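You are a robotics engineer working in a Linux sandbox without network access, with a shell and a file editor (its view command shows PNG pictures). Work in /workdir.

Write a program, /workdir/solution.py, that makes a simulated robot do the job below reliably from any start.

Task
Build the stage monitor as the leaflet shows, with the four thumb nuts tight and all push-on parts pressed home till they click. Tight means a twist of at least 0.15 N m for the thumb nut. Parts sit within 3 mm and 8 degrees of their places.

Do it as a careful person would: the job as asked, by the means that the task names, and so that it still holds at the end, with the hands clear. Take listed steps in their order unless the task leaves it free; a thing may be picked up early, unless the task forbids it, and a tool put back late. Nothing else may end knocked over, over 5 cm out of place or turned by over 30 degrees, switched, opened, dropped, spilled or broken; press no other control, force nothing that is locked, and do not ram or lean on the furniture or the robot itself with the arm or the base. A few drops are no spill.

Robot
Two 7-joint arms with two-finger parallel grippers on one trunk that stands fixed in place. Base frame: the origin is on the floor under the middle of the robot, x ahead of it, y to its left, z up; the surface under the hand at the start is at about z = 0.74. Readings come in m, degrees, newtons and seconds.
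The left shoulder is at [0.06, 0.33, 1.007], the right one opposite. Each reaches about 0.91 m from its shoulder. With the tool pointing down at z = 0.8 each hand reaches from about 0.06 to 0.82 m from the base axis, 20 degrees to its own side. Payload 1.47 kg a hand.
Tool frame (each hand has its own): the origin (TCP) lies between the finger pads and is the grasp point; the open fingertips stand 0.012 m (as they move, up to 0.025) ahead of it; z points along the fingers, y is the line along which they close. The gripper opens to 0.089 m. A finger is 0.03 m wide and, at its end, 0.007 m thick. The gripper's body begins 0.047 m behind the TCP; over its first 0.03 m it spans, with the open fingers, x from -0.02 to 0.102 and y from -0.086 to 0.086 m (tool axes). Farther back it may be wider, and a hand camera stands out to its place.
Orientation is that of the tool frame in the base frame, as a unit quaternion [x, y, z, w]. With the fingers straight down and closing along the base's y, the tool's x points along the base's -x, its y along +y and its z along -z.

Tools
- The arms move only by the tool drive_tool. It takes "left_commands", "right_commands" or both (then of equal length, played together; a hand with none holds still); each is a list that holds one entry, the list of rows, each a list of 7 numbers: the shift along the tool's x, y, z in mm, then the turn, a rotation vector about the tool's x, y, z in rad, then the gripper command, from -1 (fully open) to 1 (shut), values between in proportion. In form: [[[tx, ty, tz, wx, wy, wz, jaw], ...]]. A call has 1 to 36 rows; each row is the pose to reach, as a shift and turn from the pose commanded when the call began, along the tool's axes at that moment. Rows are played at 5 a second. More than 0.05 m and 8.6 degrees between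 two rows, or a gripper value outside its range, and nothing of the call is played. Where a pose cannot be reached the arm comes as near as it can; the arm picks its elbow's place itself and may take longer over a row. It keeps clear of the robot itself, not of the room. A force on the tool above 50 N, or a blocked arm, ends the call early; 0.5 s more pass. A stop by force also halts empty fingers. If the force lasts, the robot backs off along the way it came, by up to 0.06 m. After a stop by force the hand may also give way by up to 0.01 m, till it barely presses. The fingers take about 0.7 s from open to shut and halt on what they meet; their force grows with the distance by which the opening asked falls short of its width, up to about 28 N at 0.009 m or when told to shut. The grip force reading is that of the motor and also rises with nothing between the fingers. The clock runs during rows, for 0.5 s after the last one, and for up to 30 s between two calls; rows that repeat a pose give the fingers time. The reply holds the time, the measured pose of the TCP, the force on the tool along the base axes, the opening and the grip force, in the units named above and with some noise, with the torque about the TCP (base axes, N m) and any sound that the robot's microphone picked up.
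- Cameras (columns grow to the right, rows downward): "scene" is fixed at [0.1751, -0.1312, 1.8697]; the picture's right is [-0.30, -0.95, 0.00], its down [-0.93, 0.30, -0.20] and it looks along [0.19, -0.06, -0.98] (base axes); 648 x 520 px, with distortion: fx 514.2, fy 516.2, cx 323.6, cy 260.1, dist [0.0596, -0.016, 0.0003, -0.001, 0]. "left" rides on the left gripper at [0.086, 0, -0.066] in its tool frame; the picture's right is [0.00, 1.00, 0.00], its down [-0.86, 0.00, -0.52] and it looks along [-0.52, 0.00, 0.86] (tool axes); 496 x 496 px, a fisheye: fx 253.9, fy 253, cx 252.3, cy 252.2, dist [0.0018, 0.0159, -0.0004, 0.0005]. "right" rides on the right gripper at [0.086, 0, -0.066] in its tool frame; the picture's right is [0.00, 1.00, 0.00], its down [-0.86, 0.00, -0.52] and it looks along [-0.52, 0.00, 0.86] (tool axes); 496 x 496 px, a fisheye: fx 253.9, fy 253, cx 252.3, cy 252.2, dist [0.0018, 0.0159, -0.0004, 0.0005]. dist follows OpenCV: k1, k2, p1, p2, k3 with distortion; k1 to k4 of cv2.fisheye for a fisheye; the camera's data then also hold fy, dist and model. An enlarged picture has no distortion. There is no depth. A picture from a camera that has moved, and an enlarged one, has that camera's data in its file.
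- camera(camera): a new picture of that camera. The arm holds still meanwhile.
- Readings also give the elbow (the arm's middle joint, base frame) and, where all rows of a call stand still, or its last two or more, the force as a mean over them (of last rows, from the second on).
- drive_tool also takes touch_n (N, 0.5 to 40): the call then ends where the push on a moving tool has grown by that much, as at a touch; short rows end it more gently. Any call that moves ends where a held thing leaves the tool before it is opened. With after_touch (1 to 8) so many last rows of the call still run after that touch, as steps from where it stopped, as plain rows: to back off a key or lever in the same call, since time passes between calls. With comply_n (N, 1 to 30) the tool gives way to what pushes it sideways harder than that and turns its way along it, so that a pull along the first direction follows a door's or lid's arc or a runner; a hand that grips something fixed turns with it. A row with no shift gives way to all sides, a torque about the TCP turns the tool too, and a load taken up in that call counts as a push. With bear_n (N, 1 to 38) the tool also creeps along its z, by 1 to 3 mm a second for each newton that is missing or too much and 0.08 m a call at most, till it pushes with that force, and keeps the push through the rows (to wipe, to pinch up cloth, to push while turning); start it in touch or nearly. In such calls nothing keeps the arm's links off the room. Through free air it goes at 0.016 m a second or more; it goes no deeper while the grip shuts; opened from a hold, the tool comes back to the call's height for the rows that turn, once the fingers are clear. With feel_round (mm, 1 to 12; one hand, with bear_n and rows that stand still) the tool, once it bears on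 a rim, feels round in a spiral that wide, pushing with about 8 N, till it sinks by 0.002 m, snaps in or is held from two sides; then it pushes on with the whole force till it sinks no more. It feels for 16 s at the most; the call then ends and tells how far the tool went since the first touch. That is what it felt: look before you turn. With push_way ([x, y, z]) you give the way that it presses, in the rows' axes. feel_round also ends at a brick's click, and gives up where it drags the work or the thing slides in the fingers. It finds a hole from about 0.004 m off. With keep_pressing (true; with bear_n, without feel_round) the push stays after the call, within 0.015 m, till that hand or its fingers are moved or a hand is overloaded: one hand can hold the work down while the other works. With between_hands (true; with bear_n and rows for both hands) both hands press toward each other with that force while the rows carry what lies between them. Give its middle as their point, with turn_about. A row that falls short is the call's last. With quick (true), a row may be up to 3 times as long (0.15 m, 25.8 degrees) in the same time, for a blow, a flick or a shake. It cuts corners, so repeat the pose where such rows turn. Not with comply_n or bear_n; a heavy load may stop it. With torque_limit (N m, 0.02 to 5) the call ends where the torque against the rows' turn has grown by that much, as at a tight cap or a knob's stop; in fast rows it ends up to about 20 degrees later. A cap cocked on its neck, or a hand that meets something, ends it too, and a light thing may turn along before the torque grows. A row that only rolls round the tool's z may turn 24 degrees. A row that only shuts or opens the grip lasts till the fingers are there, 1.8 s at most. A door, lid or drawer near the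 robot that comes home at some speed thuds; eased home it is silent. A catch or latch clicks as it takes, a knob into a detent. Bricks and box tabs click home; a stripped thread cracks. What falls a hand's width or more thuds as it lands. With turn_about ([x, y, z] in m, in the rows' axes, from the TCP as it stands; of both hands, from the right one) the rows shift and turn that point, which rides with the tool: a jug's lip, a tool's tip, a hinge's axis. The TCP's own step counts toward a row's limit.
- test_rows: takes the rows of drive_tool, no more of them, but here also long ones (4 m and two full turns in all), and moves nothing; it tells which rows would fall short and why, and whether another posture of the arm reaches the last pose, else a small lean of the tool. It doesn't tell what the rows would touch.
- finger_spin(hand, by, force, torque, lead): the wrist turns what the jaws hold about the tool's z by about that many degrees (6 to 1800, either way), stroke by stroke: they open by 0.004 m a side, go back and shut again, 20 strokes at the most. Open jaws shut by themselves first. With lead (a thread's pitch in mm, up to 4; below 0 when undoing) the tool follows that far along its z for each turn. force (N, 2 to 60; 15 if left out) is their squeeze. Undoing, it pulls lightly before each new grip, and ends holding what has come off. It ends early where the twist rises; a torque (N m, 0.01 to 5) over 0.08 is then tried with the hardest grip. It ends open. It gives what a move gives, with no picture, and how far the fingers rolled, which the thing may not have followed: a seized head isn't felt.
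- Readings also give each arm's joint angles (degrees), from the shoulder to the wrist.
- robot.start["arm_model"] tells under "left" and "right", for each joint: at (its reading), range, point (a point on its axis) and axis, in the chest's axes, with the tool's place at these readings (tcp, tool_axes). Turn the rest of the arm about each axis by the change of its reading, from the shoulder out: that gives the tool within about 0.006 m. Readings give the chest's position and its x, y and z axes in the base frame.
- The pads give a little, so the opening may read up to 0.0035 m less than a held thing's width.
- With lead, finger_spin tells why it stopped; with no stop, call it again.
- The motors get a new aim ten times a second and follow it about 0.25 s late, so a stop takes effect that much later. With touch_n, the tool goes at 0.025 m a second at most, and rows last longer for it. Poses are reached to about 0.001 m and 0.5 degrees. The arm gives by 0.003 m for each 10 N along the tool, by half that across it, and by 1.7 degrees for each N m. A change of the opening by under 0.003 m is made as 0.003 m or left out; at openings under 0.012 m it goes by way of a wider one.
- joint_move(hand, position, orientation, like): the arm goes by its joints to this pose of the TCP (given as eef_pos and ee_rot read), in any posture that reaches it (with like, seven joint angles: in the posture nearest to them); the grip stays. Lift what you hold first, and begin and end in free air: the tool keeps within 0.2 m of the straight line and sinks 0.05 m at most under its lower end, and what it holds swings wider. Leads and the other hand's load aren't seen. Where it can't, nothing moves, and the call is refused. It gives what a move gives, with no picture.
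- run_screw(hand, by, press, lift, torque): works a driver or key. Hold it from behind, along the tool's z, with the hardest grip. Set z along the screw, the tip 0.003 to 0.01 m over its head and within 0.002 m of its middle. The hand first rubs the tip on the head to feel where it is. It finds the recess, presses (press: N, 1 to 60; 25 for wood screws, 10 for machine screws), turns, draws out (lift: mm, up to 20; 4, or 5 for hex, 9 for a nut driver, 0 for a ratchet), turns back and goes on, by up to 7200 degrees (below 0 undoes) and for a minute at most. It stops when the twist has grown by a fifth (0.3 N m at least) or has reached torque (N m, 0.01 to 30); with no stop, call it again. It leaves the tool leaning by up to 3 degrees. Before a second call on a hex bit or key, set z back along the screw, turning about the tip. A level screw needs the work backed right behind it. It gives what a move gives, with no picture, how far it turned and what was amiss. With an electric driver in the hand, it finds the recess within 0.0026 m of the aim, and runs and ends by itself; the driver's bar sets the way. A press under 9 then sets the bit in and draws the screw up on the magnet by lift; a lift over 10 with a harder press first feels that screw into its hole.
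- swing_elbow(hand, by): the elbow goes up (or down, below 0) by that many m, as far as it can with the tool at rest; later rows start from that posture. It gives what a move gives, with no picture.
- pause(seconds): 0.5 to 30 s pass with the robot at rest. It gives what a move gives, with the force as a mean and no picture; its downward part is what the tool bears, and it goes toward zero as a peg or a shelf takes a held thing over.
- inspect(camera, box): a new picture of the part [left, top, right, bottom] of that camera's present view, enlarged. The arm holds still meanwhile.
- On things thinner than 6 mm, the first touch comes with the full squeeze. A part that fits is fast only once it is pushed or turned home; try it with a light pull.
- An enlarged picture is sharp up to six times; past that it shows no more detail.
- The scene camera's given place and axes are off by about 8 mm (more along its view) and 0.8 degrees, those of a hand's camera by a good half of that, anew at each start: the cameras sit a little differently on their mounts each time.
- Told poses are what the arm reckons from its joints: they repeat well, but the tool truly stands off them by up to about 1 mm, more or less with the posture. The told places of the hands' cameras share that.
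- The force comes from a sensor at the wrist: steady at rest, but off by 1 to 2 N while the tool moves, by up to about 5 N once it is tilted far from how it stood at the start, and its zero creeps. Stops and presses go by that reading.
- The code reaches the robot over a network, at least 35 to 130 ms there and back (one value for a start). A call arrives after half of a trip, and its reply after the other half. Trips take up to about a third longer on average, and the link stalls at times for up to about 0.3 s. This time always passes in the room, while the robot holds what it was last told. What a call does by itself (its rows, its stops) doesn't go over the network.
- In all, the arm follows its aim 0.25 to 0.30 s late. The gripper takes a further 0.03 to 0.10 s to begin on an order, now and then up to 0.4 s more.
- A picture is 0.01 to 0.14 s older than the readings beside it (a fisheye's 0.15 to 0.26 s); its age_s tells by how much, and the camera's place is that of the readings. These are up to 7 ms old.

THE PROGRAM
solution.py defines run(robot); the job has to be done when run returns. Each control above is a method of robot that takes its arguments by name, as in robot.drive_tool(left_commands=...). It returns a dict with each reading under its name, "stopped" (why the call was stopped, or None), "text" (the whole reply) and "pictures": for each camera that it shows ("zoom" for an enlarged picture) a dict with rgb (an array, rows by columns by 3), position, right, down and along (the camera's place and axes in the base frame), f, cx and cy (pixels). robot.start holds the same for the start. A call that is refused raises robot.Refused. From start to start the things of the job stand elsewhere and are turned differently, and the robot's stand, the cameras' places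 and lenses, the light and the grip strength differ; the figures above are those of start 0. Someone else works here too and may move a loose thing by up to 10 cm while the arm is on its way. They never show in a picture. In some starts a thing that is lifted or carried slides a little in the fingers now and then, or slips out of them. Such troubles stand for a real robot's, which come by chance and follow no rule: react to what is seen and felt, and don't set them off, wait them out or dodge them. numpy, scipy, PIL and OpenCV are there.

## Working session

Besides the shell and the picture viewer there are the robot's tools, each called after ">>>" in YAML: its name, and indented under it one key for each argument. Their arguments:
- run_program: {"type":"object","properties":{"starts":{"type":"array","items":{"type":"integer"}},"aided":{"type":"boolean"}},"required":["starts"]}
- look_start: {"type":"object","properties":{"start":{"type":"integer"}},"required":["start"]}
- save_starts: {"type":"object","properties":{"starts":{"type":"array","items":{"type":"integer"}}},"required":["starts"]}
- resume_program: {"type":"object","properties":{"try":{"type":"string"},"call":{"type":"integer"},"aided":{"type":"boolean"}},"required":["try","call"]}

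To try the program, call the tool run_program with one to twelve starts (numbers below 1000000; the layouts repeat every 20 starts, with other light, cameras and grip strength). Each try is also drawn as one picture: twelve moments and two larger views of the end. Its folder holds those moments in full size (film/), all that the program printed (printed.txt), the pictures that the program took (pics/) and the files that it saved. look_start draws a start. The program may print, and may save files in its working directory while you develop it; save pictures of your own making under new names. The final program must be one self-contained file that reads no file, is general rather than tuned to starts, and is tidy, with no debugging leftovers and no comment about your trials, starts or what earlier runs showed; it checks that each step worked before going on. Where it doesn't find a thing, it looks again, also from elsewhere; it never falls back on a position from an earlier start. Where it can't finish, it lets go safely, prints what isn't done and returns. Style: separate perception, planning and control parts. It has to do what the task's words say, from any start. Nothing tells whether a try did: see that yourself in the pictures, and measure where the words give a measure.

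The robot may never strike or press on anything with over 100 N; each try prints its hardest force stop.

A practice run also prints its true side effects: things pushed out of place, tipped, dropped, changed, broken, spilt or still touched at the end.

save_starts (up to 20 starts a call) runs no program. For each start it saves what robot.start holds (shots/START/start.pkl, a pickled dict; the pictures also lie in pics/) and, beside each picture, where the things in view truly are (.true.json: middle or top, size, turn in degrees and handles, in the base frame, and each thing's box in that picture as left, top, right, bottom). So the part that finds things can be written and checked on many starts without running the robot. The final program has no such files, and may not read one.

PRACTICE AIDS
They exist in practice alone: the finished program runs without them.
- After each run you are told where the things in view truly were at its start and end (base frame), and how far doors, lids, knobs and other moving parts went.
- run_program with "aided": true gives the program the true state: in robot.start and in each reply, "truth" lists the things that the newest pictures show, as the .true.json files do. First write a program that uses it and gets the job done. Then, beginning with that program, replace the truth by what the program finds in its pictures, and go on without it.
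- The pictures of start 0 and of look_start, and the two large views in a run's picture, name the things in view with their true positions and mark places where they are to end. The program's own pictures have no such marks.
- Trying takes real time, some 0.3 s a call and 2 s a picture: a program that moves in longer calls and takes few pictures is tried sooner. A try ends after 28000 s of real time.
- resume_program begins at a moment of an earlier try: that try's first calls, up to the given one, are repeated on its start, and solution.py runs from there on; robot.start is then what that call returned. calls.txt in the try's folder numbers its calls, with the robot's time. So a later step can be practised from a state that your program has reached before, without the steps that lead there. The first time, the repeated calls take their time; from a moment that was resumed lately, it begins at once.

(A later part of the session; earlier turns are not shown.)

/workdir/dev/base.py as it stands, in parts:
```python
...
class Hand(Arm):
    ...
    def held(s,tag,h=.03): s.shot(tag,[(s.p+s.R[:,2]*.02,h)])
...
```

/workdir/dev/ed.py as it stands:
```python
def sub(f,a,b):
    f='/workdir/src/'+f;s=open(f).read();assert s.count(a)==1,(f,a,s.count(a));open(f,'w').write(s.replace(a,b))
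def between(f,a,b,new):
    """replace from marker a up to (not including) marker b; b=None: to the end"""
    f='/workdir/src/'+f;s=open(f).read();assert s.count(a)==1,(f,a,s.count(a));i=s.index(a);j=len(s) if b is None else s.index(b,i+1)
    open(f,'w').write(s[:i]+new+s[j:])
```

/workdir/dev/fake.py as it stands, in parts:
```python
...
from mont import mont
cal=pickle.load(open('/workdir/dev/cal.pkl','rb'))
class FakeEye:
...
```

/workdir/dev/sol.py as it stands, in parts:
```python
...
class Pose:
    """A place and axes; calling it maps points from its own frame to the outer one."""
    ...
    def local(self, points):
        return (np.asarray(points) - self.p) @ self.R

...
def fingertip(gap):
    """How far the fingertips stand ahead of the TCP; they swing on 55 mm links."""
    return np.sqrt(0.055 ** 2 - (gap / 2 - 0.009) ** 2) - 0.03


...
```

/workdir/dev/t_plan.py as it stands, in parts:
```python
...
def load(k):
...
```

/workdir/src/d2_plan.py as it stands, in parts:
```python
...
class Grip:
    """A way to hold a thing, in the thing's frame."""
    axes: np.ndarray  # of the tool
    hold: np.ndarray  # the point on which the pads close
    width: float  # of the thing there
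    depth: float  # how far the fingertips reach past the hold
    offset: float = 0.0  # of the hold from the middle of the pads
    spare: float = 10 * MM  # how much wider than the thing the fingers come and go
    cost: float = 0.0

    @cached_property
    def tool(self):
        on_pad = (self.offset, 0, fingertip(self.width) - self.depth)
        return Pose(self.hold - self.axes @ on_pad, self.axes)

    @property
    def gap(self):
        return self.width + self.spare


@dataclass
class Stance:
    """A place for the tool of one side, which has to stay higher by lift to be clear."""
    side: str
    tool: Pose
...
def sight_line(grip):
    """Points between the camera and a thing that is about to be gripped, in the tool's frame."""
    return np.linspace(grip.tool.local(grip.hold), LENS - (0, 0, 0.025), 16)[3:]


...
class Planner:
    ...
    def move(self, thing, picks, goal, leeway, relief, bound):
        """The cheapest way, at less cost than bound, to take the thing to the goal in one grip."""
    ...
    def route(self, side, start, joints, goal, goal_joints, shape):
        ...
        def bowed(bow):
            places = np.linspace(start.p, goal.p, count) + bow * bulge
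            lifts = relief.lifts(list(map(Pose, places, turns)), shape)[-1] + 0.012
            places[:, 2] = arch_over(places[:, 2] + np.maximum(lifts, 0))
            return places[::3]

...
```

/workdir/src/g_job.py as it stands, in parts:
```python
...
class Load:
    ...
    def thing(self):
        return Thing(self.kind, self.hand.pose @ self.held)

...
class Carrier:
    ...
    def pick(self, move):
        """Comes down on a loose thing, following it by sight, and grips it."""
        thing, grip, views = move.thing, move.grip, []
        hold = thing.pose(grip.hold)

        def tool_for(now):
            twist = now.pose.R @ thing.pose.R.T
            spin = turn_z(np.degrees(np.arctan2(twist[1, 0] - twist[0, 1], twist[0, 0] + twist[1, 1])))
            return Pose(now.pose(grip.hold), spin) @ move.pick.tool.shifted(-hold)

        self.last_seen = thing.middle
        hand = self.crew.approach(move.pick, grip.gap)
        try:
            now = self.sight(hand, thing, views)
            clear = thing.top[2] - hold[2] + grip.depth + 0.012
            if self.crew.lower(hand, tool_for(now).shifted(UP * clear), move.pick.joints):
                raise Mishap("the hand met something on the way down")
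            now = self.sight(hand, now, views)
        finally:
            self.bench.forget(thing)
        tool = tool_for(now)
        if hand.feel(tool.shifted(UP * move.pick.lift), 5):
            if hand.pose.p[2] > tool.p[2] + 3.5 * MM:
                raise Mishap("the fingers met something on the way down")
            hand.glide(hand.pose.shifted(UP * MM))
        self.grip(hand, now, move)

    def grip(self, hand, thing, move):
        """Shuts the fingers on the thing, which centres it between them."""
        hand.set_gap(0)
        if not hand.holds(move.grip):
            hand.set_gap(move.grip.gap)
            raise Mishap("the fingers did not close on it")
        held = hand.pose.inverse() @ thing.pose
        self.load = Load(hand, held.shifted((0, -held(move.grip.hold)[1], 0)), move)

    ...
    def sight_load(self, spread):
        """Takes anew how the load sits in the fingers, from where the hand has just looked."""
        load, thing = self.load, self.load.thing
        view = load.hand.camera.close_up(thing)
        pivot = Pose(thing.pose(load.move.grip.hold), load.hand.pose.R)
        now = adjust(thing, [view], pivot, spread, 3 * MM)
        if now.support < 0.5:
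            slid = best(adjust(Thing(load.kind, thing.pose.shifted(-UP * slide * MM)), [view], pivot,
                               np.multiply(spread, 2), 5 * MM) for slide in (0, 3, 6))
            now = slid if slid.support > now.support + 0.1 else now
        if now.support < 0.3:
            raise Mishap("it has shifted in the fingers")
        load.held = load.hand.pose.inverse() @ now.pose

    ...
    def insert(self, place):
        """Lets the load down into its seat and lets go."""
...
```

```bash
cd /workdir; awk '/PICK l \[417/{f++} f==1' runs/018_start49/log.txt | head -40 | cut -c1-230; echo; awk '/PICK l \[364 -4/{f++} f==1' runs/018_start53/log.txt | head -40 | cut -c1-230
```

```text
# PICK l [417 110 756] t0 c12.2(g7.3 p1.4 u3.2) gap21 h-94/-99 t55/55 lift2.2
303 607 l drive p [407.2, 126.8, 955.1] h-60 t0 F [0, 0, 1] gap 20.7   
304 610 l joint p [367.8, 126.4, 947.3] h-94 t55 F [0, 0, 1] gap 20.7   
305 611 r pause p [299.9, -847.1, 1050.3] h-180 t0 F [0, -1, 0] gap 29.9 {'seconds': 0.5}  
# sight gasket [307] s0.88 [-1.0 -0.1 0.6] [-0.1 -0.1 0.1] at [416.4 109.4 756.7] t0
308 615 l drive p [365.9, 125.8, 824.6] h-93 t55 F [0, 0, 1] gap 20.7   
309 617 l drive p [366.7, 126.0, 795.2] h-93 t55 F [0, 0, 1] gap 20.7 {'touch_n': 8}  
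310 618 r pause p [299.9, -847.1, 1050.3] h-180 t0 F [0, -1, 0] gap 29.9 {'seconds': 0.5}  
# sight gasket [307, 312] s0.79 [0.1 -0.1 0.4] [0.0 -0.1 -0.0] at [416.5 109.4 757.1] t0
313 620 l drive p [366.2, 126.4, 780.5] h-93 t55 F [0, 0, 1] gap 20.7 {'touch_n': 5}  
#    feel 5 short 0.2 side [0.0 0.1] 
314 622 l drive p [366.2, 126.4, 780.6] h-93 t55 F [0, 0, 1] gap 8.0   
# SETDOWN [464.8 -451.2 745.0]
315 629 l drive p [416.7, -430.2, 812.9] h-99 t55 F [0, 0, 1] gap 8.7   
316 631 l drive p [416.8, -429.7, 783.1] h-98 t55 F [0, 0, 1] gap 8.7 {'touch_n': 8}  
317 634 l drive p [416.7, -430.2, 769.9] h-98 t55 F [0, -1, 1] gap 8.7 {'touch_n': 4} TOUCH 
#    feel 4 short 2.8 side [0.4 -0.2] T
# LETGO gasket [465 -451 746] t0 s1.00 above aim -1.2
318 635 l drive p [416.7, -430.2, 769.8] h-98 t55 F [0, 0, 1] gap 21.2   
319 638 l drive p [417.0, -429.8, 947.1] h-99 t55 F [0, 0, 1] gap 21.2   
320 640 l joint p [300.4, 12.8, 1050.4] h-180 t0 F [0, 0, 1] gap 21.2   
321 642 r joint p [485.4, -449.4, 995.5] h-180 t0 F [0, 0, 0] gap 29.9   
322 643 r pause p [485.5, -450.9, 995.3] h-180 t0 F [0, -1, 0] gap 29.9 {'seconds': 0.5}  
379 724 r joint p [471.2, -640.4, 955.0] h-180 t0 F [0, -1, 0] gap 29.9   
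380 726 r pause p [471.6, -639.9, 955.0] h-180 t0 F [0, 0, 0] gap 29.9 {'seconds': 0.5}  
383 732 r joint p [441.7, -657.2, 954.4] h60 t0 F [0, 0, 0] gap 29.9   
384 733 r pause p [441.7, -657.2, 954.5] h60 t0 F [0, 0, 0] gap 29.9 {'seconds': 0.5}  
387 736 r joint p [441.4, -621.8, 955.2] h-60 t0 F [0, -1, 0] gap 29.9   
388 738 r pause p [441.4, -621.9, 955.0] h-60 t0 F [0, -1, 1] gap 29.9 {'seconds': 0.5}  
# study bumper [452 -640 753] t0 s1.00 [382, 386, 390] -> bumper [452 -640 754] t1 s1.00 2.1s
# admit bumper [452 -640 754] t1 s1.00
391 743 r joint p [477.1, -703.1, 954.7] h-180 t0 F [0, -1, 0] gap 29.9   
392 744 r pause p [477.1, -703.1, 954.8] h-180 t0 F [0, 0, 0] gap 29.9 {'seconds': 0.5}  
395 750 r joint p [447.2, -720.0, 955.3] h60 t0 F [0, 0, 0] gap 29.9   
396 751 r pause p [447.1, -720.1, 955.2] h60 t0 F [0, 0, 0] gap 29.9 {'seconds': 0.5}  
399 755 r joint p [447.3, -685.3, 955.0] h-60 t0 F [0, -1, 0] gap 29.9   
400 756 r pause p [447.3, -685.5, 955.1] h-60 t0 F [0, -1, 0] gap 29.9 {'seconds': 0.5}  
# study bumper [457 -703 748] t0 s1.00 [394, 398, 402] -> bumper [456 -699 754] t0 s1.00 1.9s
# admit bumper [456 -699 754] t0 s1.00
403 761 r joint p [535.4, -680.4, 955.1] h180 t0 F [0, -1, 0] gap 29.9   

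# PICK l [364 -4 759] t5 c1.6(g0.0 p0.1 u1.4) gap21 h-4/0 t5/0 lift1.9
208 385 l drive p [353.2, 14.2, 954.8] h-60 t0 F [0, 0, 1] gap 21.3   
209 387 l joint p [365.8, 47.6, 946.3] h-4 t5 F [0, 0, 0] gap 21.3   
210 388 r pause p [300.1, -760.0, 1049.8] h-180 t0 F [0, 0, 0] gap 29.9 {'seconds': 0.5}  
# sight gasket [212] s0.87 [0.8 0.8 0.4] [-0.1 0.0 -0.0] at [364.8 -3.3 759.8] t5
213 391 l drive p [366.8, 48.5, 837.6] h-4 t5 F [0, 0, 0] gap 21.3   
214 394 l drive p [366.5, 48.1, 807.9] h-4 t5 F [0, 0, 0] gap 21.3 {'touch_n': 8}  
215 395 r pause p [300.0, -760.0, 1049.8] h-180 t0 F [0, 0, 0] gap 29.9 {'seconds': 0.5}  
# sight gasket [212, 217] s0.63 [-0.1 0.1 -0.3] [-0.2 -0.1 0.2] at [364.7 -3.2 759.5] t5
218 398 l drive p [365.9, 48.2, 780.6] h-4 t5 F [0, 0, 1] gap 21.3 {'touch_n': 5}  
#    feel 5 short -0.1 side [-0.4 -0.1] 
219 399 l drive p [365.9, 48.2, 780.7] h-4 t5 F [0, 0, 0] gap 9.2   
220 404 l drive p [436.7, -238.3, 911.2] h0 t1 F [0, 0, 0] gap 0.0  stopped in row 18 (left hand): the held thing left the tool; the commanded pose is now the measured one 
# >> gasket: the left hand's move ended early: stopped in row 18 (left hand): the held thing left the tool; the commanded pose is now the measured one
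# LETGO gasket [438 -238 890] t1 s1.00 above aim 47.5
221 405 l drive p [436.4, -238.1, 910.9] h0 t1 F [0, 0, 0] gap 20.7   
222 407 l drive p [436.8, -238.6, 950.7] h0 t1 F [0, 0, 0] gap 20.7 {'touch_n': 15}  
# ==== gasket (0, 62, 0) call 222 t 407
223 412 l joint p [417.4, -178.4, 1093.2] h-179 t16 F [0, 0, 0] gap 20.7   
224 413 r pause p [300.0, -760.0, 1049.8] h-180 t0 F [0, 0, 0] gap 29.9 {'seconds': 0.5}  
261 514 l joint p [373.6, -238.5, 1002.2] h-180 t8 F [-1, 0, 0] gap 20.7   
262 515 r pause p [300.1, -759.8, 1049.8] h-180 t0 F [0, 0, 0] gap 29.9 {'seconds': 0.5}  
265 521 l joint p [343.0, -257.2, 1001.6] h60 t8 F [0, 0, 0] gap 20.7   
266 522 r pause p [300.1, -759.9, 1049.8] h-180 t0 F [0, 0, 0] gap 29.9 {'seconds': 0.5}  
269 526 l joint p [353.1, -241.5, 999.5] h-60 t0 F [-1, 0, 0] gap 20.7   
270 527 r pause p [300.1, -759.9, 1049.8] h-180 t0 F [0, 0, 0] gap 29.9 {'seconds': 0.5}  
# study thumb nut [363 -258 850] t96 s0.84 [264, 268, 272] -> thumb nut [372 -254 864] t77 s0.27 3.2s
273 534 l joint p [299.9, 100.5, 1049.8] h-180 t0 F [-1, 0, 0] gap 20.7   
274 536 r joint p [232.3, -490.3, 954.7] h-180 t0 F [0, 0, 0] gap 29.9   
275 537 r pause p [232.3, -490.2, 954.7] h180 t0 F [0, 0, 0] gap 29.9 {'seconds': 0.5}  
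278 543 r joint p [203.0, -506.9, 954.3] h60 t0 F [0, 0, 0] gap 29.9   
279 544 r pause p [203.1, -506.9, 954.4] h60 t0 F [0, 0, 0] gap 29.9 {'seconds': 0.5}  
282 548 r joint p [203.2, -472.8, 955.1] h-60 t0 F [0, 0, 0] gap 29.9   
283 549 r pause p [203.2, -472.9, 955.1] h-60 t0 F [0, 0, 0] gap 29.9 {'seconds': 0.5}  
# study thumb nut [213 -490 751] t49 s0.79 [277, 281, 285] -> thumb nut [213 -497 762] t99 s0.30 3.2s
286 555 r joint p [300.4, -760.5, 1049.9] h180 t0 F [0, 0, 0] gap 29.9   
287 558 l joint p [228.5, -156.1, 956.0] h180 t0 F [-1, 0, 0] gap 20.7   
288 559 r pause p [300.3, -760.2, 1049.9] h-180 t0 F [0, 0, 0] gap 29.9 {'seconds': 0.5}  
291 565 l joint p [198.3, -174.3, 955.4] h60 t0 F [0, 0, 0] gap 20.7   
292 566 r pause p [300.3, -760.2, 1049.9] h-180 t0 F [0, 0, 0] gap 29.9 {'seconds': 0.5}  
```

View /workdir/runs/018_start49/film.png

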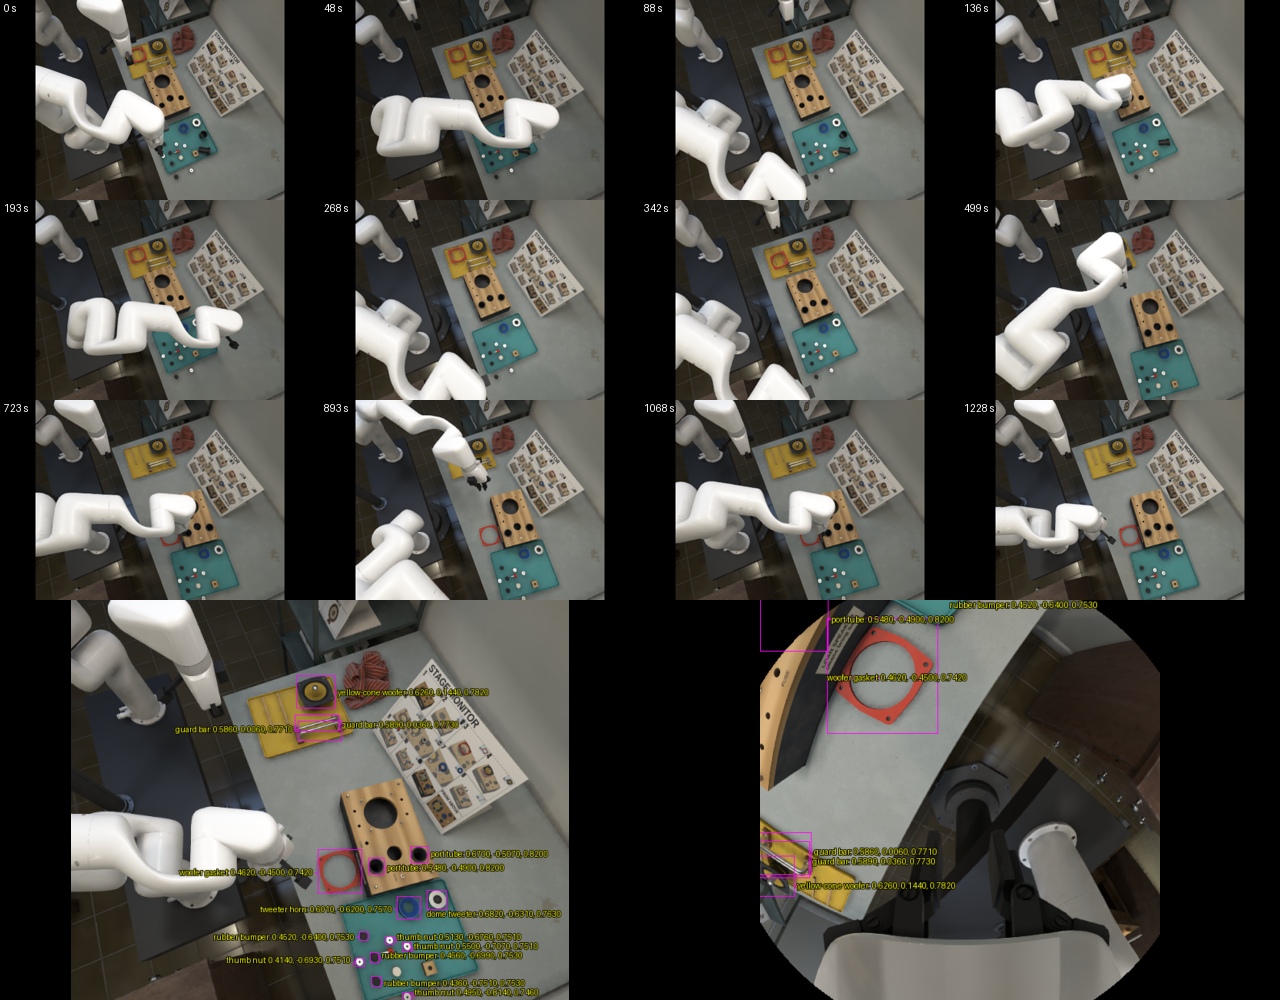

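```bash
cd /workdir; awk '/PICK l \[469 103/{f++} f==1' runs/018_start49/log.txt | head -32 | cut -c1-200; echo; awk '/==== gasket/{f++} f==1' runs/018_start53/log.txt | sed -n 14,32p | cut -c1-200;  echo; awk '/==== gasket/{f++} f==1' runs/018_start47/log.txt | sed -n 2,22p | cut -c1-200
```

```text
# PICK l [469 103 763] t13 c1.6(g0.2 p0.1 u1.1) gap21 h-91/-0 t13/0 lift1.9
256 448 l drive p [566.5, 312.7, 955.0] h-60 t0 F [0, 0, 0] gap 21.2   
257 450 l joint p [514.8, 106.2, 948.6] h-91 t13 F [0, 0, 1] gap 21.2   
258 451 r pause p [299.8, -670.7, 1050.3] h180 t0 F [-1, -1, 0] gap 29.9 {'seconds': 0.5}  
# sight gasket [260] s0.81 [0.6 -0.8 0.3] [0.0 -0.0 0.1] at [469.8 102.1 762.8] t13
261 455 l drive p [515.0, 105.2, 855.2] h-91 t13 F [0, 0, 1] gap 21.2   
262 458 l drive p [515.4, 104.9, 825.2] h-91 t13 F [0, 0, 1] gap 21.2 {'touch_n': 8}  
263 459 r pause p [299.8, -670.7, 1050.3] h180 t0 F [0, 0, 0] gap 29.9 {'seconds': 0.5}  
# sight gasket [260, 265] s0.77 [-0.1 -0.0 -0.1] [0.2 -0.3 -0.0] at [469.7 102.1 762.7] t14
266 462 l drive p [515.3, 104.8, 795.5] h-91 t13 F [0, 0, 1] gap 21.2 {'touch_n': 5}  
#    feel 5 short -0.1 side [0.4 0.2] 
267 464 l drive p [515.2, 104.8, 795.4] h-91 t13 F [0, 0, 1] gap 10.3   
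268 470 l drive p [538.9, -178.7, 916.8] h-0 t0 F [0, 0, 0] gap 11.3   
269 472 l drive p [538.3, -178.5, 886.4] h-0 t0 F [0, 0, 1] gap 10.3 {'touch_n': 8}  
270 473 r pause p [299.8, -670.6, 1050.3] h180 t0 F [0, 0, 0] gap 29.9 {'seconds': 0.5}  
# sight_cabinet cabinet [271] s0.00 [0.0 0.0 -0.0] [0.0 0.0 0.0] at [542.3 -240.8 798.5] t0
# sight_cabinet cabinet [271] s0.05 [1.0 2.5 -0.1] [0.0 0.0 0.4] at [543.7 -238.2 798.4] t0
# >> gasket: the cabinet is not where it was
# SETDOWN [469.8 103.0 760.1]
272 480 l drive p [464.7, 106.8, 825.2] h-91 t13 F [0, 0, 1] gap 10.3   
273 482 l drive p [464.2, 107.2, 795.4] h-91 t13 F [-1, 1, 2] gap 9.9 {'touch_n': 8}  
274 484 l drive p [465.1, 107.3, 787.1] h-91 t13 F [0, 0, 1] gap 9.9 {'touch_n': 4} TOUCH 
#    feel 4 short 7.7 side [0.6 0.5] T
# LETGO gasket [470 103 766] t13 s1.00 above aim -75.9
275 485 l drive p [465.2, 107.2, 787.1] h-91 t13 F [0, 0, 1] gap 20.7   
276 488 l drive p [464.7, 106.7, 827.2] h-91 t13 F [0, 0, 1] gap 20.7 {'touch_n': 15}  
277 490 l drive p [464.5, 106.8, 948.8] h-91 t13 F [0, 0, 1] gap 20.7   
278 493 l joint p [299.8, 190.0, 1049.9] h180 t0 F [0, 0, 0] gap 20.7   
279 500 r joint p [483.8, -256.2, 1102.5] h180 t8 F [0, -1, 1] gap 29.9   
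280 501 r pause p [483.9, -256.2, 1102.7] h180 t8 F [0, -1, 1] gap 29.9 {'seconds': 0.5}  
# sight_cabinet cabinet [281] s0.64 [0.4 0.5 -0.3] [0.0 0.0 -0.0] at [616.4 -417.5 798.2] t0
# sight_cabinet cabinet [281] s0.87 [1.8 0.8 -0.3] [0.0 0.0 1.0] at [617.8 -417.2 798.2] t0

171 268 l drive p [372.0, 101.4, 779.0] h-4 t0 F [0, 0, 0] gap 9.5   
172 273 l drive p [441.9, -242.6, 917.9] h-0 t0 F [-1, 0, 0] gap 9.2   
173 275 l drive p [441.7, -242.2, 887.8] h-0 t0 F [0, 0, 0] gap 9.2 {'touch_n': 8}  
174 276 r pause p [299.9, -734.7, 1049.7] h-180 t0 F [0, 0, 0] gap 29.9 {'seconds': 0.5}  
# sight_cabinet cabinet [175] s0.08 [0.5 0.2 0.1] [0.0 0.0 0.1] at [443.0 -304.5 798.6] t0
# sight_cabinet cabinet [175] s0.18 [0.6 1.9 -0.0] [0.0 0.0 0.6] at [443.7 -302.8 798.5] t0
# >> gasket: the cabinet is not where it was
# SETDOWN [367.8 49.0 754.5]
176 282 l drive p [367.1, 48.8, 821.4] h-4 t0 F [0, 0, 0] gap 9.2   
177 284 l drive p [366.9, 48.8, 791.3] h-4 t0 F [0, 0, 1] gap 9.2 {'touch_n': 8}  
178 286 l drive p [367.6, 48.7, 779.6] h-4 t0 F [-1, 1, 1] gap 9.2 {'touch_n': 4} TOUCH 
#    feel 4 short 4.7 side [0.4 -0.2] T
# LETGO gasket [368 49 758] t0 s1.00 above aim -84.8
179 287 l drive p [367.6, 48.7, 779.6] h-4 t0 F [-1, 0, 0] gap 21.3   
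180 290 l drive p [367.7, 48.6, 819.4] h-4 t0 F [0, 0, 0] gap 21.3 {'touch_n': 15}  
181 293 l drive p [367.0, 49.2, 945.3] h-4 t0 F [0, 0, 0] gap 21.3   
182 297 l joint p [299.9, 125.5, 1050.6] h180 t0 F [-1, 0, 0] gap 21.3   
183 303 r joint p [483.9, -256.5, 1102.3] h180 t8 F [0, 0, 0] gap 29.9   
184 304 r pause p [484.0, -256.7, 1102.5] h180 t8 F [0, 0, 0] gap 29.9 {'seconds': 0.5}  

# PICK l [459 65 757] t0 c3.9(g2.4 p0.0 u1.2) gap21 h-5/-0 t12/12 lift1.7
160 224 r joint p [299.2, -734.7, 1050.0] h-180 t0 F [0, 0, 0] gap 29.6   
161 225 l drive p [300.1, 126.4, 1050.3] h180 t0 F [0, 0, 0] gap 20.8   
162 229 l joint p [462.8, 116.3, 947.6] h-5 t12 F [0, 0, 0] gap 20.8   
163 230 r pause p [299.6, -734.6, 1049.9] h-180 t0 F [0, 0, 0] gap 29.6 {'seconds': 0.5}  
# sight gasket [165] s0.92 [0.8 0.2 0.5] [-0.2 0.2 0.1] at [460.1 65.0 757.2] t0
166 233 l drive p [463.4, 116.5, 827.5] h-5 t12 F [0, 0, 0] gap 20.8   
167 236 l drive p [463.7, 116.1, 797.8] h-5 t12 F [0, 0, 0] gap 20.8 {'touch_n': 8}  
168 237 r pause p [299.6, -734.6, 1049.9] h-180 t0 F [0, 0, 0] gap 29.6 {'seconds': 0.5}  
# sight gasket [165, 170] s0.61 [-0.0 0.1 -0.4] [-0.1 0.4 0.0] at [460.1 65.1 756.8] t1
171 239 l drive p [463.7, 116.1, 781.7] h-5 t12 F [0, 0, 0] gap 20.8 {'touch_n': 5}  
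#    feel 5 short 0.0 side [-0.1 -0.3] 
172 240 l drive p [463.6, 116.2, 781.6] h-5 t12 F [0, 0, 0] gap 8.0   
173 244 l drive p [524.9, -167.7, 903.2] h-1 t12 F [0, 0, 0] gap 0.0  stopped in row 16 (left hand): the held thing left the tool; the commanded pose is now the measured one 
# >> gasket: the left hand's move ended early: stopped in row 16 (left hand): the held thing left the tool; the commanded pose is now the measured one
# LETGO gasket [527 -167 879] t1 s1.00 above aim 36.3
174 245 l drive p [524.4, -168.0, 903.6] h-1 t12 F [0, 0, 0] gap 20.8   
175 248 l drive p [524.4, -167.8, 944.2] h-1 t12 F [0, 0, 0] gap 20.8 {'touch_n': 15}  
```

```bash
cd /workdir/dev; cat > /tmp/e.py <<'E'
import sys;sys.path.insert(0,'/workdir/dev')
from ed import *
sub('d2_plan.py','''    @cached_property
    def tool(self):
        on_pad = (self.offset, 0, fingertip(self.width) - self.depth)
        return Pose(self.hold - self.axes @ on_pad, self.axes)
''','''    @property
    def on_pad(self):
        """The hold in the tool's frame."""
        return np.array([self.offset, 0, fingertip(self.width) - self.depth])

    @cached_property
    def tool(self):
        return Pose(self.hold - self.axes @ self.on_pad, self.axes)
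''')
sub('d2_plan.py','grip.tool.local(grip.hold)','grip.on_pad')
sub('d2_plan.py','''    @property
    def aim(self):''','''    @property
    def hold(self):
        """The point on which the pads close, in the thing's frame."""
        return self.thing.pose.local(self.pick.tool(self.grip.on_pad))

    @property
    def aim(self):''')
sub('g_job.py','hold = thing.pose(grip.hold)','hold = thing.pose(move.hold)')
sub('g_job.py','now.pose(grip.hold)','now.pose(move.hold)')
sub('g_job.py','held(move.grip.hold)','held(move.hold)')
sub('g_job.py','pivot = Pose(thing.pose(load.move.grip.hold), load.hand.pose.R)','pivot = load.hand.pose @ Pose(load.move.grip.on_pad)')
sub('d2_plan.py','[-1] + 0.012','[-1] + 0.018')
E
python3 /tmp/e.py; cd ..; for k in 41 50 54; do echo "--- $k"; grep -B7 -A8 "fell short" runs/018_start$k/log.txt | cut -c1-220; done
```

```text
--- 41
714 1515 l drive p [507.4, -165.8, 901.8] h-0 t2 F [3, -1, 2] gap 9.2   
715 1517 l drive p [506.8, -166.0, 893.0] h-0 t1 F [2, 0, 1] gap 9.2 {'touch_n': 4} TOUCH 
#    feel 4 short 7.9 side [0.2 -0.3] T
716 1534 l drive p [504.2, -162.2, 889.0] h-2 t1 F [2, -7, 8] gap 9.9 {'bear_n': 8, 'feel_round': 3.0, 'push_way': [-0.021999294086827322, -0.0019777567359214824, 0.9997560300083091]}  ['the left tool went since the firs
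# LETGO guard bar [538 -164 854] t1 s1.00 above aim 2.3
717 1536 l drive p [504.0, -162.2, 888.8] h-2 t1 F [1, 0, 1] gap 20.5   
718 1538 l drive p [504.9, -158.3, 937.0] h-3 t0 F [1, -1, 0] gap 20.5   
# >> guard bar: the left hand fell short of its aim
719 1542 l joint p [546.6, -150.8, 980.4] h-180 t8 F [1, 0, 0] gap 20.5   
720 1543 r pause p [299.8, -635.5, 1050.2] h180 t0 F [2, 0, 2] gap 47.5 {'seconds': 0.5}  
# sight_cabinet cabinet [721] s0.92 [-2.3 1.3 -0.3] [0.0 0.0 -0.2] at [538.6 -203.9 798.2] t0
# sight_cabinet cabinet [721] s0.92 [-2.3 1.5 -0.2] [0.0 0.0 -0.2] at [538.6 -203.7 798.3] t0
# seated guard bar 722 True s0.93 [0.5 0.4 0.4] t0.4
# ==== guard bar (0, 39, -11) call 722 t 1543
723 1546 l joint p [299.7, 226.3, 1050.1] h-180 t0 F [1, 0, 0] gap 20.5   
724 1548 r drive p [299.8, -635.4, 1050.1] h180 t0 F [1, 0, 2] gap 0.0   
--- 50
# sight_load port tube [135] s0.65 [-1.3 -0.2 -0.3] [0.1 2.9 0.0] at [427.0 -287.7 872.3] t3
# sight_load port tube [135] s0.51 [-0.1 0.2 0.1] [1.1 2.7 -0.2] at [428.1 -287.3 869.0] t3
136 153 r drive p [429.7, -286.5, 916.2] h15 t6 F [0, 0, 0] gap 42.1   
137 154 r drive p [430.0, -285.6, 912.0] h15 t6 F [0, 0, 1] gap 42.1 {'touch_n': 4} TOUCH 
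#    feel 4 short 48.4 side [-0.2 0.2] T
138 172 r drive p [429.9, -286.4, 910.1] h16 t6 F [2, 3, 8] gap 42.1 {'bear_n': 8, 'feel_round': 3.0, 'push_way': [0.10883789282161763, -0.015809336245807493, 0.9939337895320881]}  ['the right tool went since the first t
139 172 r drive p [426.0, -288.8, 913.6] h16 t6 F [0, 0, 0] gap 42.1   
# >> port tube: the right hand fell short of its aim
# SETDOWN [586.7 -599.3 744.8]
140 177 r drive p [590.3, -597.9, 859.8] h30 t7 F [0, 0, 0] gap 42.1   
141 179 r drive p [589.4, -597.9, 830.1] h30 t7 F [0, 0, 0] gap 42.1 {'touch_n': 8}  
142 181 r drive p [589.6, -597.9, 816.7] h30 t7 F [0, 0, 1] gap 42.1 {'touch_n': 4} TOUCH 
#    feel 4 short 2.5 side [0.7 0.3] T
# LETGO port tube [587 -599 773] t0 s1.00 above aim -48.2
143 183 r drive p [589.6, -598.0, 816.7] h30 t7 F [0, 0, 0] gap 51.5   
144 185 r drive p [589.5, -598.8, 857.1] h30 t7 F [0, 0, 0] gap 51.5 {'touch_n': 15}  
--- 54
111 138 r drive p [377.4, -286.3, 909.8] h120 t0 F [-1, 0, 0] gap 30.1   
112 142 r drive p [378.2, -286.2, 875.4] h120 t0 F [-1, 0, 0] gap 30.1 {'touch_n': 4} TOUCH 
#    feel 4 short 6.2 side [0.3 -0.0] T
# gauge 1.2 clicks 0
113 145 r drive p [379.1, -286.0, 875.6] h120 t0 F [-2, -1, 4] gap 25.3 {'touch_n': 22} TOUCH 
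114 149 r drive p [381.8, -284.6, 874.2] h120 t1 F [4, 4, 7] gap 25.6 {'touch_n': 38} TOUCH ['heard: snap']
115 151 r drive p [378.2, -286.4, 874.4] h120 t0 F [-1, 0, 0] gap 30.1   
# >> port tube: the right hand fell short of its aim
116 154 r drive p [377.5, -286.2, 914.2] h120 t0 F [-1, 0, 0] gap 30.1 {'touch_n': 15}  
117 156 r drive p [377.3, -286.5, 945.3] h120 t0 F [-1, 0, 0] gap 30.1   
118 157 r joint p [397.5, -285.7, 954.9] h-180 t0 F [-1, 0, 0] gap 30.1   
119 158 r pause p [397.5, -286.0, 954.8] h180 t0 F [-1, 0, 0] gap 30.1 {'seconds': 0.5}  
# sight_cabinet cabinet [120] s0.83 [-0.6 -1.0 -0.5] [0.0 0.0 -0.1] at [439.4 -205.3 798.0] t0
# sight_cabinet cabinet [120] s0.85 [-0.8 -0.9 -0.5] [0.0 0.0 -0.2] at [439.3 -205.3 798.0] t0
# seated port tube 121 True s1.00 [0.0 0.3 -1.0] t0.2
# ==== port tube (-62, -82, -48.5) call 121 t 158
```

```bash
cd /workdir; grep -E '====|PICK|gauge|seated|finge|>>|LETGO' runs/018_start45/log.txt | sed -E "s/\{'by.*lead': 0.8\}//" | cut -c1-230
```

```text
# ==== port tube (-62, -82, -48.5) call 83 t 85
# PICK r [582 -557 764] t84 c1.3(g0.4 p0.0 u0.6) gap52 h-87/-75 t19/65 lift7.7
# LETGO port tube [428 -336 828] t1 s1.00 above aim 7.5
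# seated port tube 111 True s1.00 [-0.5 -0.5 -0.2] t0.4
# gauge 1.0 clicks 0
# gauge -0.4 clicks 1
# seated port tube 122 True s1.00 [-0.2 -0.3 -0.6] t0.2
# ==== port tube (62, -82, -48.5) call 122 t 170
# PICK r [554 -660 764] t83 c2.5(g0.5 p0.5 u0.8) gap52 h-175/90 t7/90 lift16.3
# LETGO port tube [552 -337 835] t0 s1.00 above aim 14.9
# seated port tube 149 True s1.00 [-0.3 -0.2 -0.5] t0.3
# gauge 0.4 clicks 0
# gauge -0.7 clicks 1
# seated port tube 160 True s1.00 [-0.1 -0.4 -0.5] t0.2
# ==== gasket (0, 62, 0) call 160 t 247
# PICK l [419 87 757] t0 c1.1(g0.0 p0.2 u0.7) gap21 h-2/-0 t0/0 lift1.9
# LETGO gasket [490 -192 844] t0 s1.00 above aim 1.3
# seated gasket 185 True s0.89 [0.4 -0.3 1.8] t0.2
# ==== woofer (0, 62, -41) call 185 t 285
# PICK l [570 83 783] t0 c1.1(g0.0 p0.0 u1.0) gap32 h-166/-165 t0/0 lift0.0
# LETGO woofer [498 -185 831] t0 s1.00 above aim -4.7
# seated woofer 210 True s0.88 [-0.7 1.3 -0.0] t0.2
# ==== thumb nut (-45, 17, 8.5) call 210 t 333
# PICK r [430 -481 751] t0 c0.4(g0.0 p0.0 u0.3) gap31 h0/73 t0/0 lift0.0
# LETGO thumb nut [451 -231 860] t0 s1.00 above aim 5.4
# seated thumb nut 237 True s0.99 [-0.3 -0.3 5.3] t0.1
# gauge 5.8 clicks 0
243 444 r finge p [450.6, -230.1, 881.6] h-142 t0 F [0, 0, 0] gap 31.8   ['fingers rolled: 1040.0', 'strokes: 7']
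244 513 r finge p [450.2, -229.3, 879.5] h-143 t1 F [0, 0, 0] gap 31.8   ['fingers rolled: 1080.0', 'strokes: 7']
245 538 r finge p [450.7, -229.4, 879.6] h4 t1 F [0, 0, 0] gap 31.5  the twist at the wrist rose to the torque asked for ['fingers rolled: 74.0', 'strokes: 2', 'stopped: the twist at the wrist rose to the torque asked for']
# gauge 1.0 clicks 0
252 560 r finge p [450.0, -228.6, 879.5] h-69 t1 F [0, 0, -1] gap 31.1  the twist at the wrist rose to the torque asked for ['fingers rolled: 62.0', 'strokes: 3', 'stopped: the twist at the wrist rose to the torque asked for']
# gauge 1.0 clicks 0
# seated thumb nut 259 True s0.96 [-0.2 -0.5 2.1] t0.1
# ==== thumb nut (45, 107, 8.5) call 259 t 568
# PICK r [600 -622 751] t0 c0.4(g0.0 p0.0 u0.3) gap31 h0/88 t0/0 lift0.0
# LETGO thumb nut [544 -143 859] t0 s1.00 above aim 5.4
# seated thumb nut 285 True s0.99 [-0.1 0.2 5.3] t0.0
# gauge 5.1 clicks 0
291 676 r finge p [544.4, -142.0, 882.6] h-143 t0 F [0, 0, 0] gap 31.1   ['fingers rolled: 1040.0', 'strokes: 7']
292 744 r finge p [543.8, -141.7, 881.5] h-133 t0 F [0, 0, 0] gap 31.1   ['fingers rolled: 1070.0', 'strokes: 7']
293 765 r finge p [542.9, -142.4, 882.1] h54 t0 F [0, 0, 0] gap 30.8  the twist at the wrist rose to the torque asked for ['fingers rolled: 40.0', 'strokes: 2', 'stopped: the twist at the wrist rose to the torque asked for']
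# gauge 0.5 clicks 0
300 790 r finge p [543.2, -142.1, 879.2] h53 t0 F [0, 0, -1] gap 31.1  the twist at the wrist rose to the torque asked for ['fingers rolled: 51.0', 'strokes: 2', 'stopped: the twist at the wrist rose to the torque asked for']
# gauge 0.3 clicks 0
# seated thumb nut 307 True s0.98 [-0.0 -0.2 0.4] t0.0
# ==== thumb nut (-45, 107, 8.5) call 307 t 797
# PICK r [468 -617 751] t0 c0.5(g0.0 p0.0 u0.3) gap31 h-15/103 t0/0 lift0.0
# LETGO thumb nut [453 -139 859] t0 s1.00 above aim 5.2
# seated thumb nut 333 True s0.97 [-0.3 0.4 5.6] t0.0
# gauge 5.8 clicks 0
339 905 r finge p [453.6, -138.1, 881.9] h-123 t0 F [0, -1, 0] gap 31.1   ['fingers rolled: 1020.0', 'strokes: 7']
340 974 r finge p [452.7, -139.1, 879.0] h-123 t1 F [0, 0, 0] gap 31.1   ['fingers rolled: 1080.0', 'strokes: 7']
341 996 r finge p [452.6, -138.7, 879.2] h-22 t0 F [0, 0, 0] gap 31.1  the twist at the wrist rose to the torque asked for ['fingers rolled: 63.0', 'strokes: 3', 'stopped: the twist at the wrist rose to the torque asked for']
# gauge 1.2 clicks 0
348 1016 r finge p [452.0, -138.3, 879.4] h-25 t0 F [0, 0, 0] gap 31.5  the twist at the wrist rose to the torque asked for ['fingers rolled: 1.0', 'strokes: 2', 'stopped: the twist at the wrist rose to the torque asked for']
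# gauge 1.2 clicks 0
# seated thumb nut 355 True s0.97 [0.3 0.2 2.3] t0.0
# ==== thumb nut (45, 17, 8.5) call 355 t 1024
# PICK r [514 -616 751] t0 c0.9(g0.2 p0.3 u0.3) gap31 h-90/-17 t0/0 lift0.0
# LETGO thumb nut [540 -233 859] t0 s1.00 above aim 5.1
# seated thumb nut 381 True s0.98 [-0.2 -0.2 5.4] t0.0
# gauge 5.6 clicks 0
387 1128 r finge p [540.1, -232.6, 881.4] h-143 t1 F [0, 0, -1] gap 31.5   ['fingers rolled: 1040.0', 'strokes: 7']
388 1196 r finge p [540.2, -232.3, 879.8] h-143 t1 F [0, 0, 0] gap 31.1   ['fingers rolled: 1080.0', 'strokes: 7']
389 1216 r finge p [540.3, -232.2, 879.6] h41 t2 F [0, 0, 0] gap 30.8  the twist at the wrist rose to the torque asked for ['fingers rolled: 40.0', 'strokes: 2', 'stopped: the twist at the wrist rose to the torque asked for']
# gauge 0.9 clicks 0
396 1238 r finge p [539.9, -232.2, 879.3] h9 t1 F [0, 0, 0] gap 32.5  the twist at the wrist rose to the torque asked for ['fingers rolled: 21.0', 'strokes: 2', 'stopped: the twist at the wrist rose to the torque asked for']
# gauge 1.0 clicks 0
# seated thumb nut 403 True s0.94 [-0.2 -0.3 0.5] t0.0
# ==== tweeter (0, -60, -19) call 403 t 1245
# PICK r [587 -496 761] t0 c0.2(g0.0 p0.0 u0.1) gap60 h-30/-32 t0/0 lift0.8
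# LETGO tweeter [494 -307 835] t0 s1.00 above aim -0.6
# seated tweeter 427 True s1.00 [-0.1 -0.0 0.1] t0.0
# ==== horn (0, -60, 0) call 427 t 1278
# PICK r [505 -496 758] t0 c0.5(g0.0 p0.0 u0.4) gap68 h30/73 t0/0 lift2.5
# LETGO horn [493 -307 854] t0 s1.00 above aim 1.4
# seated horn 453 True s0.97 [-0.0 -0.0 1.1] t0.1
# gauge 1.3 clicks 0
# gauge 0.2 clicks 1
# seated horn 463 True s0.98 [-0.2 -0.3 -0.2] t0.1
# ==== guard bar (0, 39, -11) call 463 t 1330
# PICK l [538 -14 771] t0 c1.5(g0.2 p0.0 u1.2) gap20 h179/178 t0/0 lift0.0
# LETGO guard bar [496 -208 853] t0 s1.00 above aim 0.6
# seated guard bar 491 True s0.81 [-0.1 -0.2 0.1] t0.0
# gauge 1.2 clicks 0
# gauge -0.1 clicks 1
# seated guard bar 502 True s0.84 [-0.3 0.2 4.9] t0.1
# ==== guard bar (0, 85, -11) call 502 t 1394
# PICK l [536 -56 771] t0 c5.0(g3.2 p1.2 u0.1) gap16 h179/-2 t0/0 lift0.0
# LETGO guard bar [498 -162 855] t0 s1.00 above aim 2.4
# seated guard bar 530 True s0.86 [0.1 0.2 2.6] t0.0
# gauge 1.0 clicks 0
# gauge 0.1 clicks 1
# seated guard bar 540 True s0.84 [0.1 0.5 0.1] t0.1
# ==== fuse (-66, -14, -18) call 540 t 1457
# PICK r [396 -542 753] t86 c2.8(g0.7 p0.3 u1.4) gap27 h61/58 t21/65 lift8.5
# LETGO fuse [428 -260 846] t0 s1.00 above aim 7.8
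# seated fuse 568 True s1.00 [0.0 -0.2 10.0] t0.1
# gauge 8.8 clicks 0
# gauge 0.3 clicks 1
# seated fuse 579 True s1.00 [-0.1 0.2 0.2] t0.1
# ==== level knob (0, -124, 2) call 579 t 1533
# PICK r [427 -635 753] t0 c0.4(g0.0 p0.0 u0.3) gap33 h0/58 t0/0 lift0.0
# LETGO level knob [491 -371 851] t0 s1.00 above aim 1.6
# seated level knob 605 True s0.99 [0.1 -0.1 2.2] t0.1
# gauge 2.4 clicks 0
# gauge 1.1 clicks 1
# seated level knob 615 True s0.98 [-0.4 -0.2 0.4] t0.1
# ==== bumper (-79, -134, 0) call 615 t 1585
# PICK r [349 -598 753] t0 c0.4(g0.0 p0.0 u0.3) gap32 h-0/58 t0/0 lift0.0
# LETGO bumper [411 -380 849] t1 s1.00 above aim 1.4
# seated bumper 642 True s1.00 [0.1 -0.2 2.2] t0.0
# gauge 1.6 clicks 0
# gauge 0.4 clicks 1
# seated bumper 652 True s1.00 [0.2 -0.3 1.9] t0.0
# ==== bumper (79, -134, 0) call 652 t 1644
# PICK r [360 -649 753] t0 c0.4(g0.0 p0.0 u0.3) gap32 h-45/28 t0/0 lift0.0
# LETGO bumper [571 -385 849] t1 s1.00 above aim 1.5
# seated bumper 679 True s1.00 [-0.3 -0.2 2.5] t0.1
# gauge 1.4 clicks 0
# gauge 0.2 clicks 1
# seated bumper 690 True s1.00 [0.3 -0.2 1.9] t0.0
# ==== bumper (79, 134, 0) call 690 t 1710
# PICK r [370 -722 748] t0 c0.5(g0.0 p0.0 u0.3) gap32 h-75/59 t0/0 lift0.0
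# LETGO bumper [577 -118 850] t1 s1.00 above aim 1.7
# seated bumper 717 True s1.00 [0.0 -0.4 2.3] t0.0
# gauge 0.9 clicks 0
# gauge -0.1 clicks 1
# seated bumper 727 True s1.00 [0.2 -0.2 2.0] t0.0
# ==== bumper (-79, 134, 0) call 727 t 1774
# PICK r [360 -481 753] t0 c0.6(g0.0 p0.2 u0.3) gap32 h-105/-91 t0/0 lift0.0
# LETGO bumper [418 -116 849] t1 s1.00 above aim 0.9
# seated bumper 754 True s1.00 [0.0 -0.4 2.3] t0.0
# gauge 1.6 clicks 0
# gauge 0.4 clicks 1
# seated bumper 765 True s1.00 [0.3 -0.4 2.0] t0.0
```

```bash
cd /workdir; grep -B42 "fell short" runs/018_start50/log.txt | cut -c1-200; echo; grep -E "PICK|bar|>>" runs/018_start47/log.txt | awk '/==== guard/{f=1} f' | head -30 | cut -c1-170; cat runs/018_start*/log.txt | grep -o "heard[^']*" | sort | uniq -c
```

```text
# calib [-1.6 -1.2 -2.8] [0.33 0.04 0.13] [489.1 -205.7 840.0] -0.01 [1.00 0.94 1.00 0.96 1.00 1.00 1.00 1.00 1.00 0.93]
77 83 l joint p [508.0, 120.4, 1050.0] h-180 t1 F [0, 0, 0] gap 0.0   
78 84 r pause p [299.8, -633.4, 1049.5] h-180 t0 F [0, 0, 0] gap 0.0 {'seconds': 0.5}  
# search [0.49 0.12 0.74] 4s missing ['fuse'] weak []
85 93 l joint p [300.0, 224.1, 1049.8] h-180 t0 F [0, 0, 0] gap 0.0   
86 98 r joint p [453.9, -515.9, 999.6] h-0 t0 F [0, 0, 0] gap 0.0   
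87 99 r pause p [454.0, -515.7, 999.5] h-0 t0 F [0, 0, 0] gap 0.0 {'seconds': 0.5}  
107 110 r joint p [649.0, -538.9, 955.2] h180 t0 F [0, 0, 0] gap 0.0   
108 111 r pause p [648.9, -539.0, 955.4] h-180 t0 F [0, 0, 0] gap 0.0 {'seconds': 0.5}  
111 117 r joint p [618.5, -556.7, 955.2] h60 t0 F [0, 0, 0] gap 0.0   
112 118 r pause p [618.6, -556.5, 955.0] h60 t0 F [0, 0, 0] gap 0.0 {'seconds': 0.5}  
115 122 r joint p [618.4, -521.8, 955.5] h-60 t0 F [0, 0, 0] gap 0.0   
116 123 r pause p [618.5, -521.9, 955.5] h-60 t0 F [0, 0, 0] gap 0.0 {'seconds': 0.5}  
# study fuse [629 -539 758] t109 s0.79 [110, 114, 118] -> fuse [629 -539 758] t104 s0.77 3.6s
# search [0.47 -0.52 0.74] 9s missing [] weak []
# ==== port tube (-62, -82, -48.5) call 118 t 123
# PICK r [587 -599 774] t0 c0.1(g0.0 p0.0 u0.0) gap52 h30/15 t0/0 lift0.3
119 129 r drive p [618.5, -521.9, 955.5] h-60 t0 F [0, 0, 0] gap 51.5   
120 131 r joint p [586.8, -599.2, 942.3] h30 t0 F [0, 0, 0] gap 51.5   
121 132 r pause p [586.8, -599.3, 942.2] h30 t0 F [0, 0, 0] gap 51.5 {'seconds': 0.5}  
# sight port tube [123] s0.89 [-0.3 -0.6 0.0] [0.1 -0.2 0.0] at [586.5 -600.0 774.1] t0
124 135 r drive p [586.6, -600.0, 868.5] h30 t0 F [0, 0, 0] gap 51.5   
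125 137 r drive p [586.4, -600.2, 839.2] h30 t0 F [0, 0, 0] gap 51.5 {'touch_n': 8}  
126 138 r pause p [586.4, -600.1, 839.2] h30 t0 F [0, 0, 0] gap 51.5 {'seconds': 0.5}  
# sight port tube [123, 128] s0.85 [0.2 -0.0 0.2] [0.0 -0.1 -0.2] at [586.6 -600.0 774.3] t0
129 141 r drive p [586.7, -600.1, 817.8] h30 t0 F [0, 0, 0] gap 51.5 {'touch_n': 5}  
#    feel 5 short 0.1 side [0.1 -0.0] 
130 143 r drive p [586.7, -600.0, 818.0] h30 t0 F [0, 0, 0] gap 42.1   
131 148 r drive p [426.8, -287.8, 948.8] h15 t0 F [0, 0, 0] gap 42.1   
132 150 r drive p [427.0, -287.8, 918.4] h15 t0 F [0, 0, 0] gap 42.1 {'touch_n': 8}  
133 151 r pause p [427.2, -287.9, 918.7] h15 t0 F [0, 0, 0] gap 42.1 {'seconds': 0.5}  
# sight_cabinet cabinet [134] s0.99 [0.9 1.3 -0.1] [0.0 0.0 0.1] at [489.8 -204.3 798.4] t0
# sight_cabinet cabinet [134] s0.99 [0.9 1.3 -0.1] [0.0 0.0 0.1] at [489.8 -204.3 798.4] t0
# sight_load port tube [135] s0.43 [0.0 -0.2 -0.1] [0.2 0.8 -0.1] at [427.2 -287.7 875.1] t1
# sight_load port tube [135] s0.70 [0.0 -0.3 0.6] [0.8 6.2 -0.0] at [429.4 -286.7 874.5] t6
# sight_load port tube [135] s0.65 [-1.3 -0.2 -0.3] [0.1 2.9 0.0] at [427.0 -287.7 872.3] t3
# sight_load port tube [135] s0.51 [-0.1 0.2 0.1] [1.1 2.7 -0.2] at [428.1 -287.3 869.0] t3
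136 153 r drive p [429.7, -286.5, 916.2] h15 t6 F [0, 0, 0] gap 42.1   
137 154 r drive p [430.0, -285.6, 912.0] h15 t6 F [0, 0, 1] gap 42.1 {'touch_n': 4} TOUCH 
#    feel 4 short 48.4 side [-0.2 0.2] T
138 172 r drive p [429.9, -286.4, 910.1] h16 t6 F [2, 3, 8] gap 42.1 {'bear_n': 8, 'feel_round': 3.0, 'push_way': [0.10883789282161763, -0.015809336245807493, 0.9939337895320881]}  ['the right tool we
139 172 r drive p [426.0, -288.8, 913.6] h16 t6 F [0, 0, 0] gap 42.1   
# >> port tube: the right hand fell short of its aim

# ==== guard bar (0, 39, -11) call 609 t 1714
# admit guard bar [569 -88 771] t0 s0.79
# admit guard bar [569 -88 771] t0 s0.78
# study guard bar [802 -449 746] t94 s0.55 [635, 639, 643] -> guard bar [788 -434 769] t0 s0.43 23.0s
# admit guard bar [788 -434 769] t0 s0.43
# search [0.55 -0.40 0.84] 102s missing [] weak ['guard bar [788 -434 769] t0 s0.43']
# PICK l [567 -85 771] t0 c5.9(g3.5 p0.0 u2.2) gap20 h-5/0 t40/40 lift3.5
# sight guard bar [649] s0.89 [0.2 -0.9 0.4] [-0.1 -0.1 -0.3] at [567.0 -86.2 771.4] t0
# sight guard bar [649, 654] s0.89 [0.0 -0.1 0.3] [-0.1 -0.1 -0.0] at [567.0 -86.4 771.7] t0
# sight_load guard bar [661] s0.99 [-0.1 -0.6 -0.0] [-0.0 -0.5 -0.2] at [545.0 -303.6 869.1] t0
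# LETGO guard bar [544 -302 854] t2 s1.00 above aim 2.5
# seated guard bar 672 True s0.80 [-0.2 -0.3 7.4] t0.1
# seated guard bar 682 True s0.78 [-0.0 -0.3 2.5] t0.1
# ==== guard bar (0, 85, -11) call 682 t 1909
# >> guard bar: no hand can get a grip on it
# ==== guard bar (0, 85, -11) call 682 t 1909
# study guard bar [778 -435 757] t131 s0.36 [690, 694, 698] -> guard bar [786 -423 775] t0 s0.46 23.6s
# admit guard bar [786 -423 775] t0 s0.46
# search [0.79 -0.43 0.74] 50s missing [] weak ['guard bar [786 -423 775] t0 s0.46']
# >> guard bar: no hand can get a grip on it
# ==== guard bar (0, 85, -11) call 698 t 1954
# search [0.79 -0.42 0.74] 26s missing ['guard bar'] weak []
# search [0.79 -0.42 0.74] 21s missing ['guard bar'] weak []
# study guard bar [572 -69 751] t94 s0.58 [720, 724, 728] -> guard bar [570 -62 768] t85 s0.73 22.2s
# admit guard bar [570 -62 768] t85 s0.73
# PICK l [570 -62 768] t85 c0.0(g0.0 p0.2 u0.0) gap20 h-0/0 t0/45 lift0.0
# sight guard bar [733] s0.77 [-0.1 0.0 0.1] [2.4 -0.9 0.2] at [569.6 -62.3 767.8] t88
# sight guard bar [733, 738] s0.61 [0.3 -0.3 -0.0] [0.9 0.2 -0.0] at [569.9 -62.6 767.8] t89
# sight_load guard bar [744] s0.56 [0.8 -0.0 0.1] [-0.9 -0.2 -0.2] at [399.1 -0.8 954.0] t43
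# hand_over guard bar [750] s0.39 [-0.2 1.2 0.2] [1.0 -0.0 0.1] at [398.3 -0.6 954.4] t39
     69 heard: snap
      1 heard: thud
```

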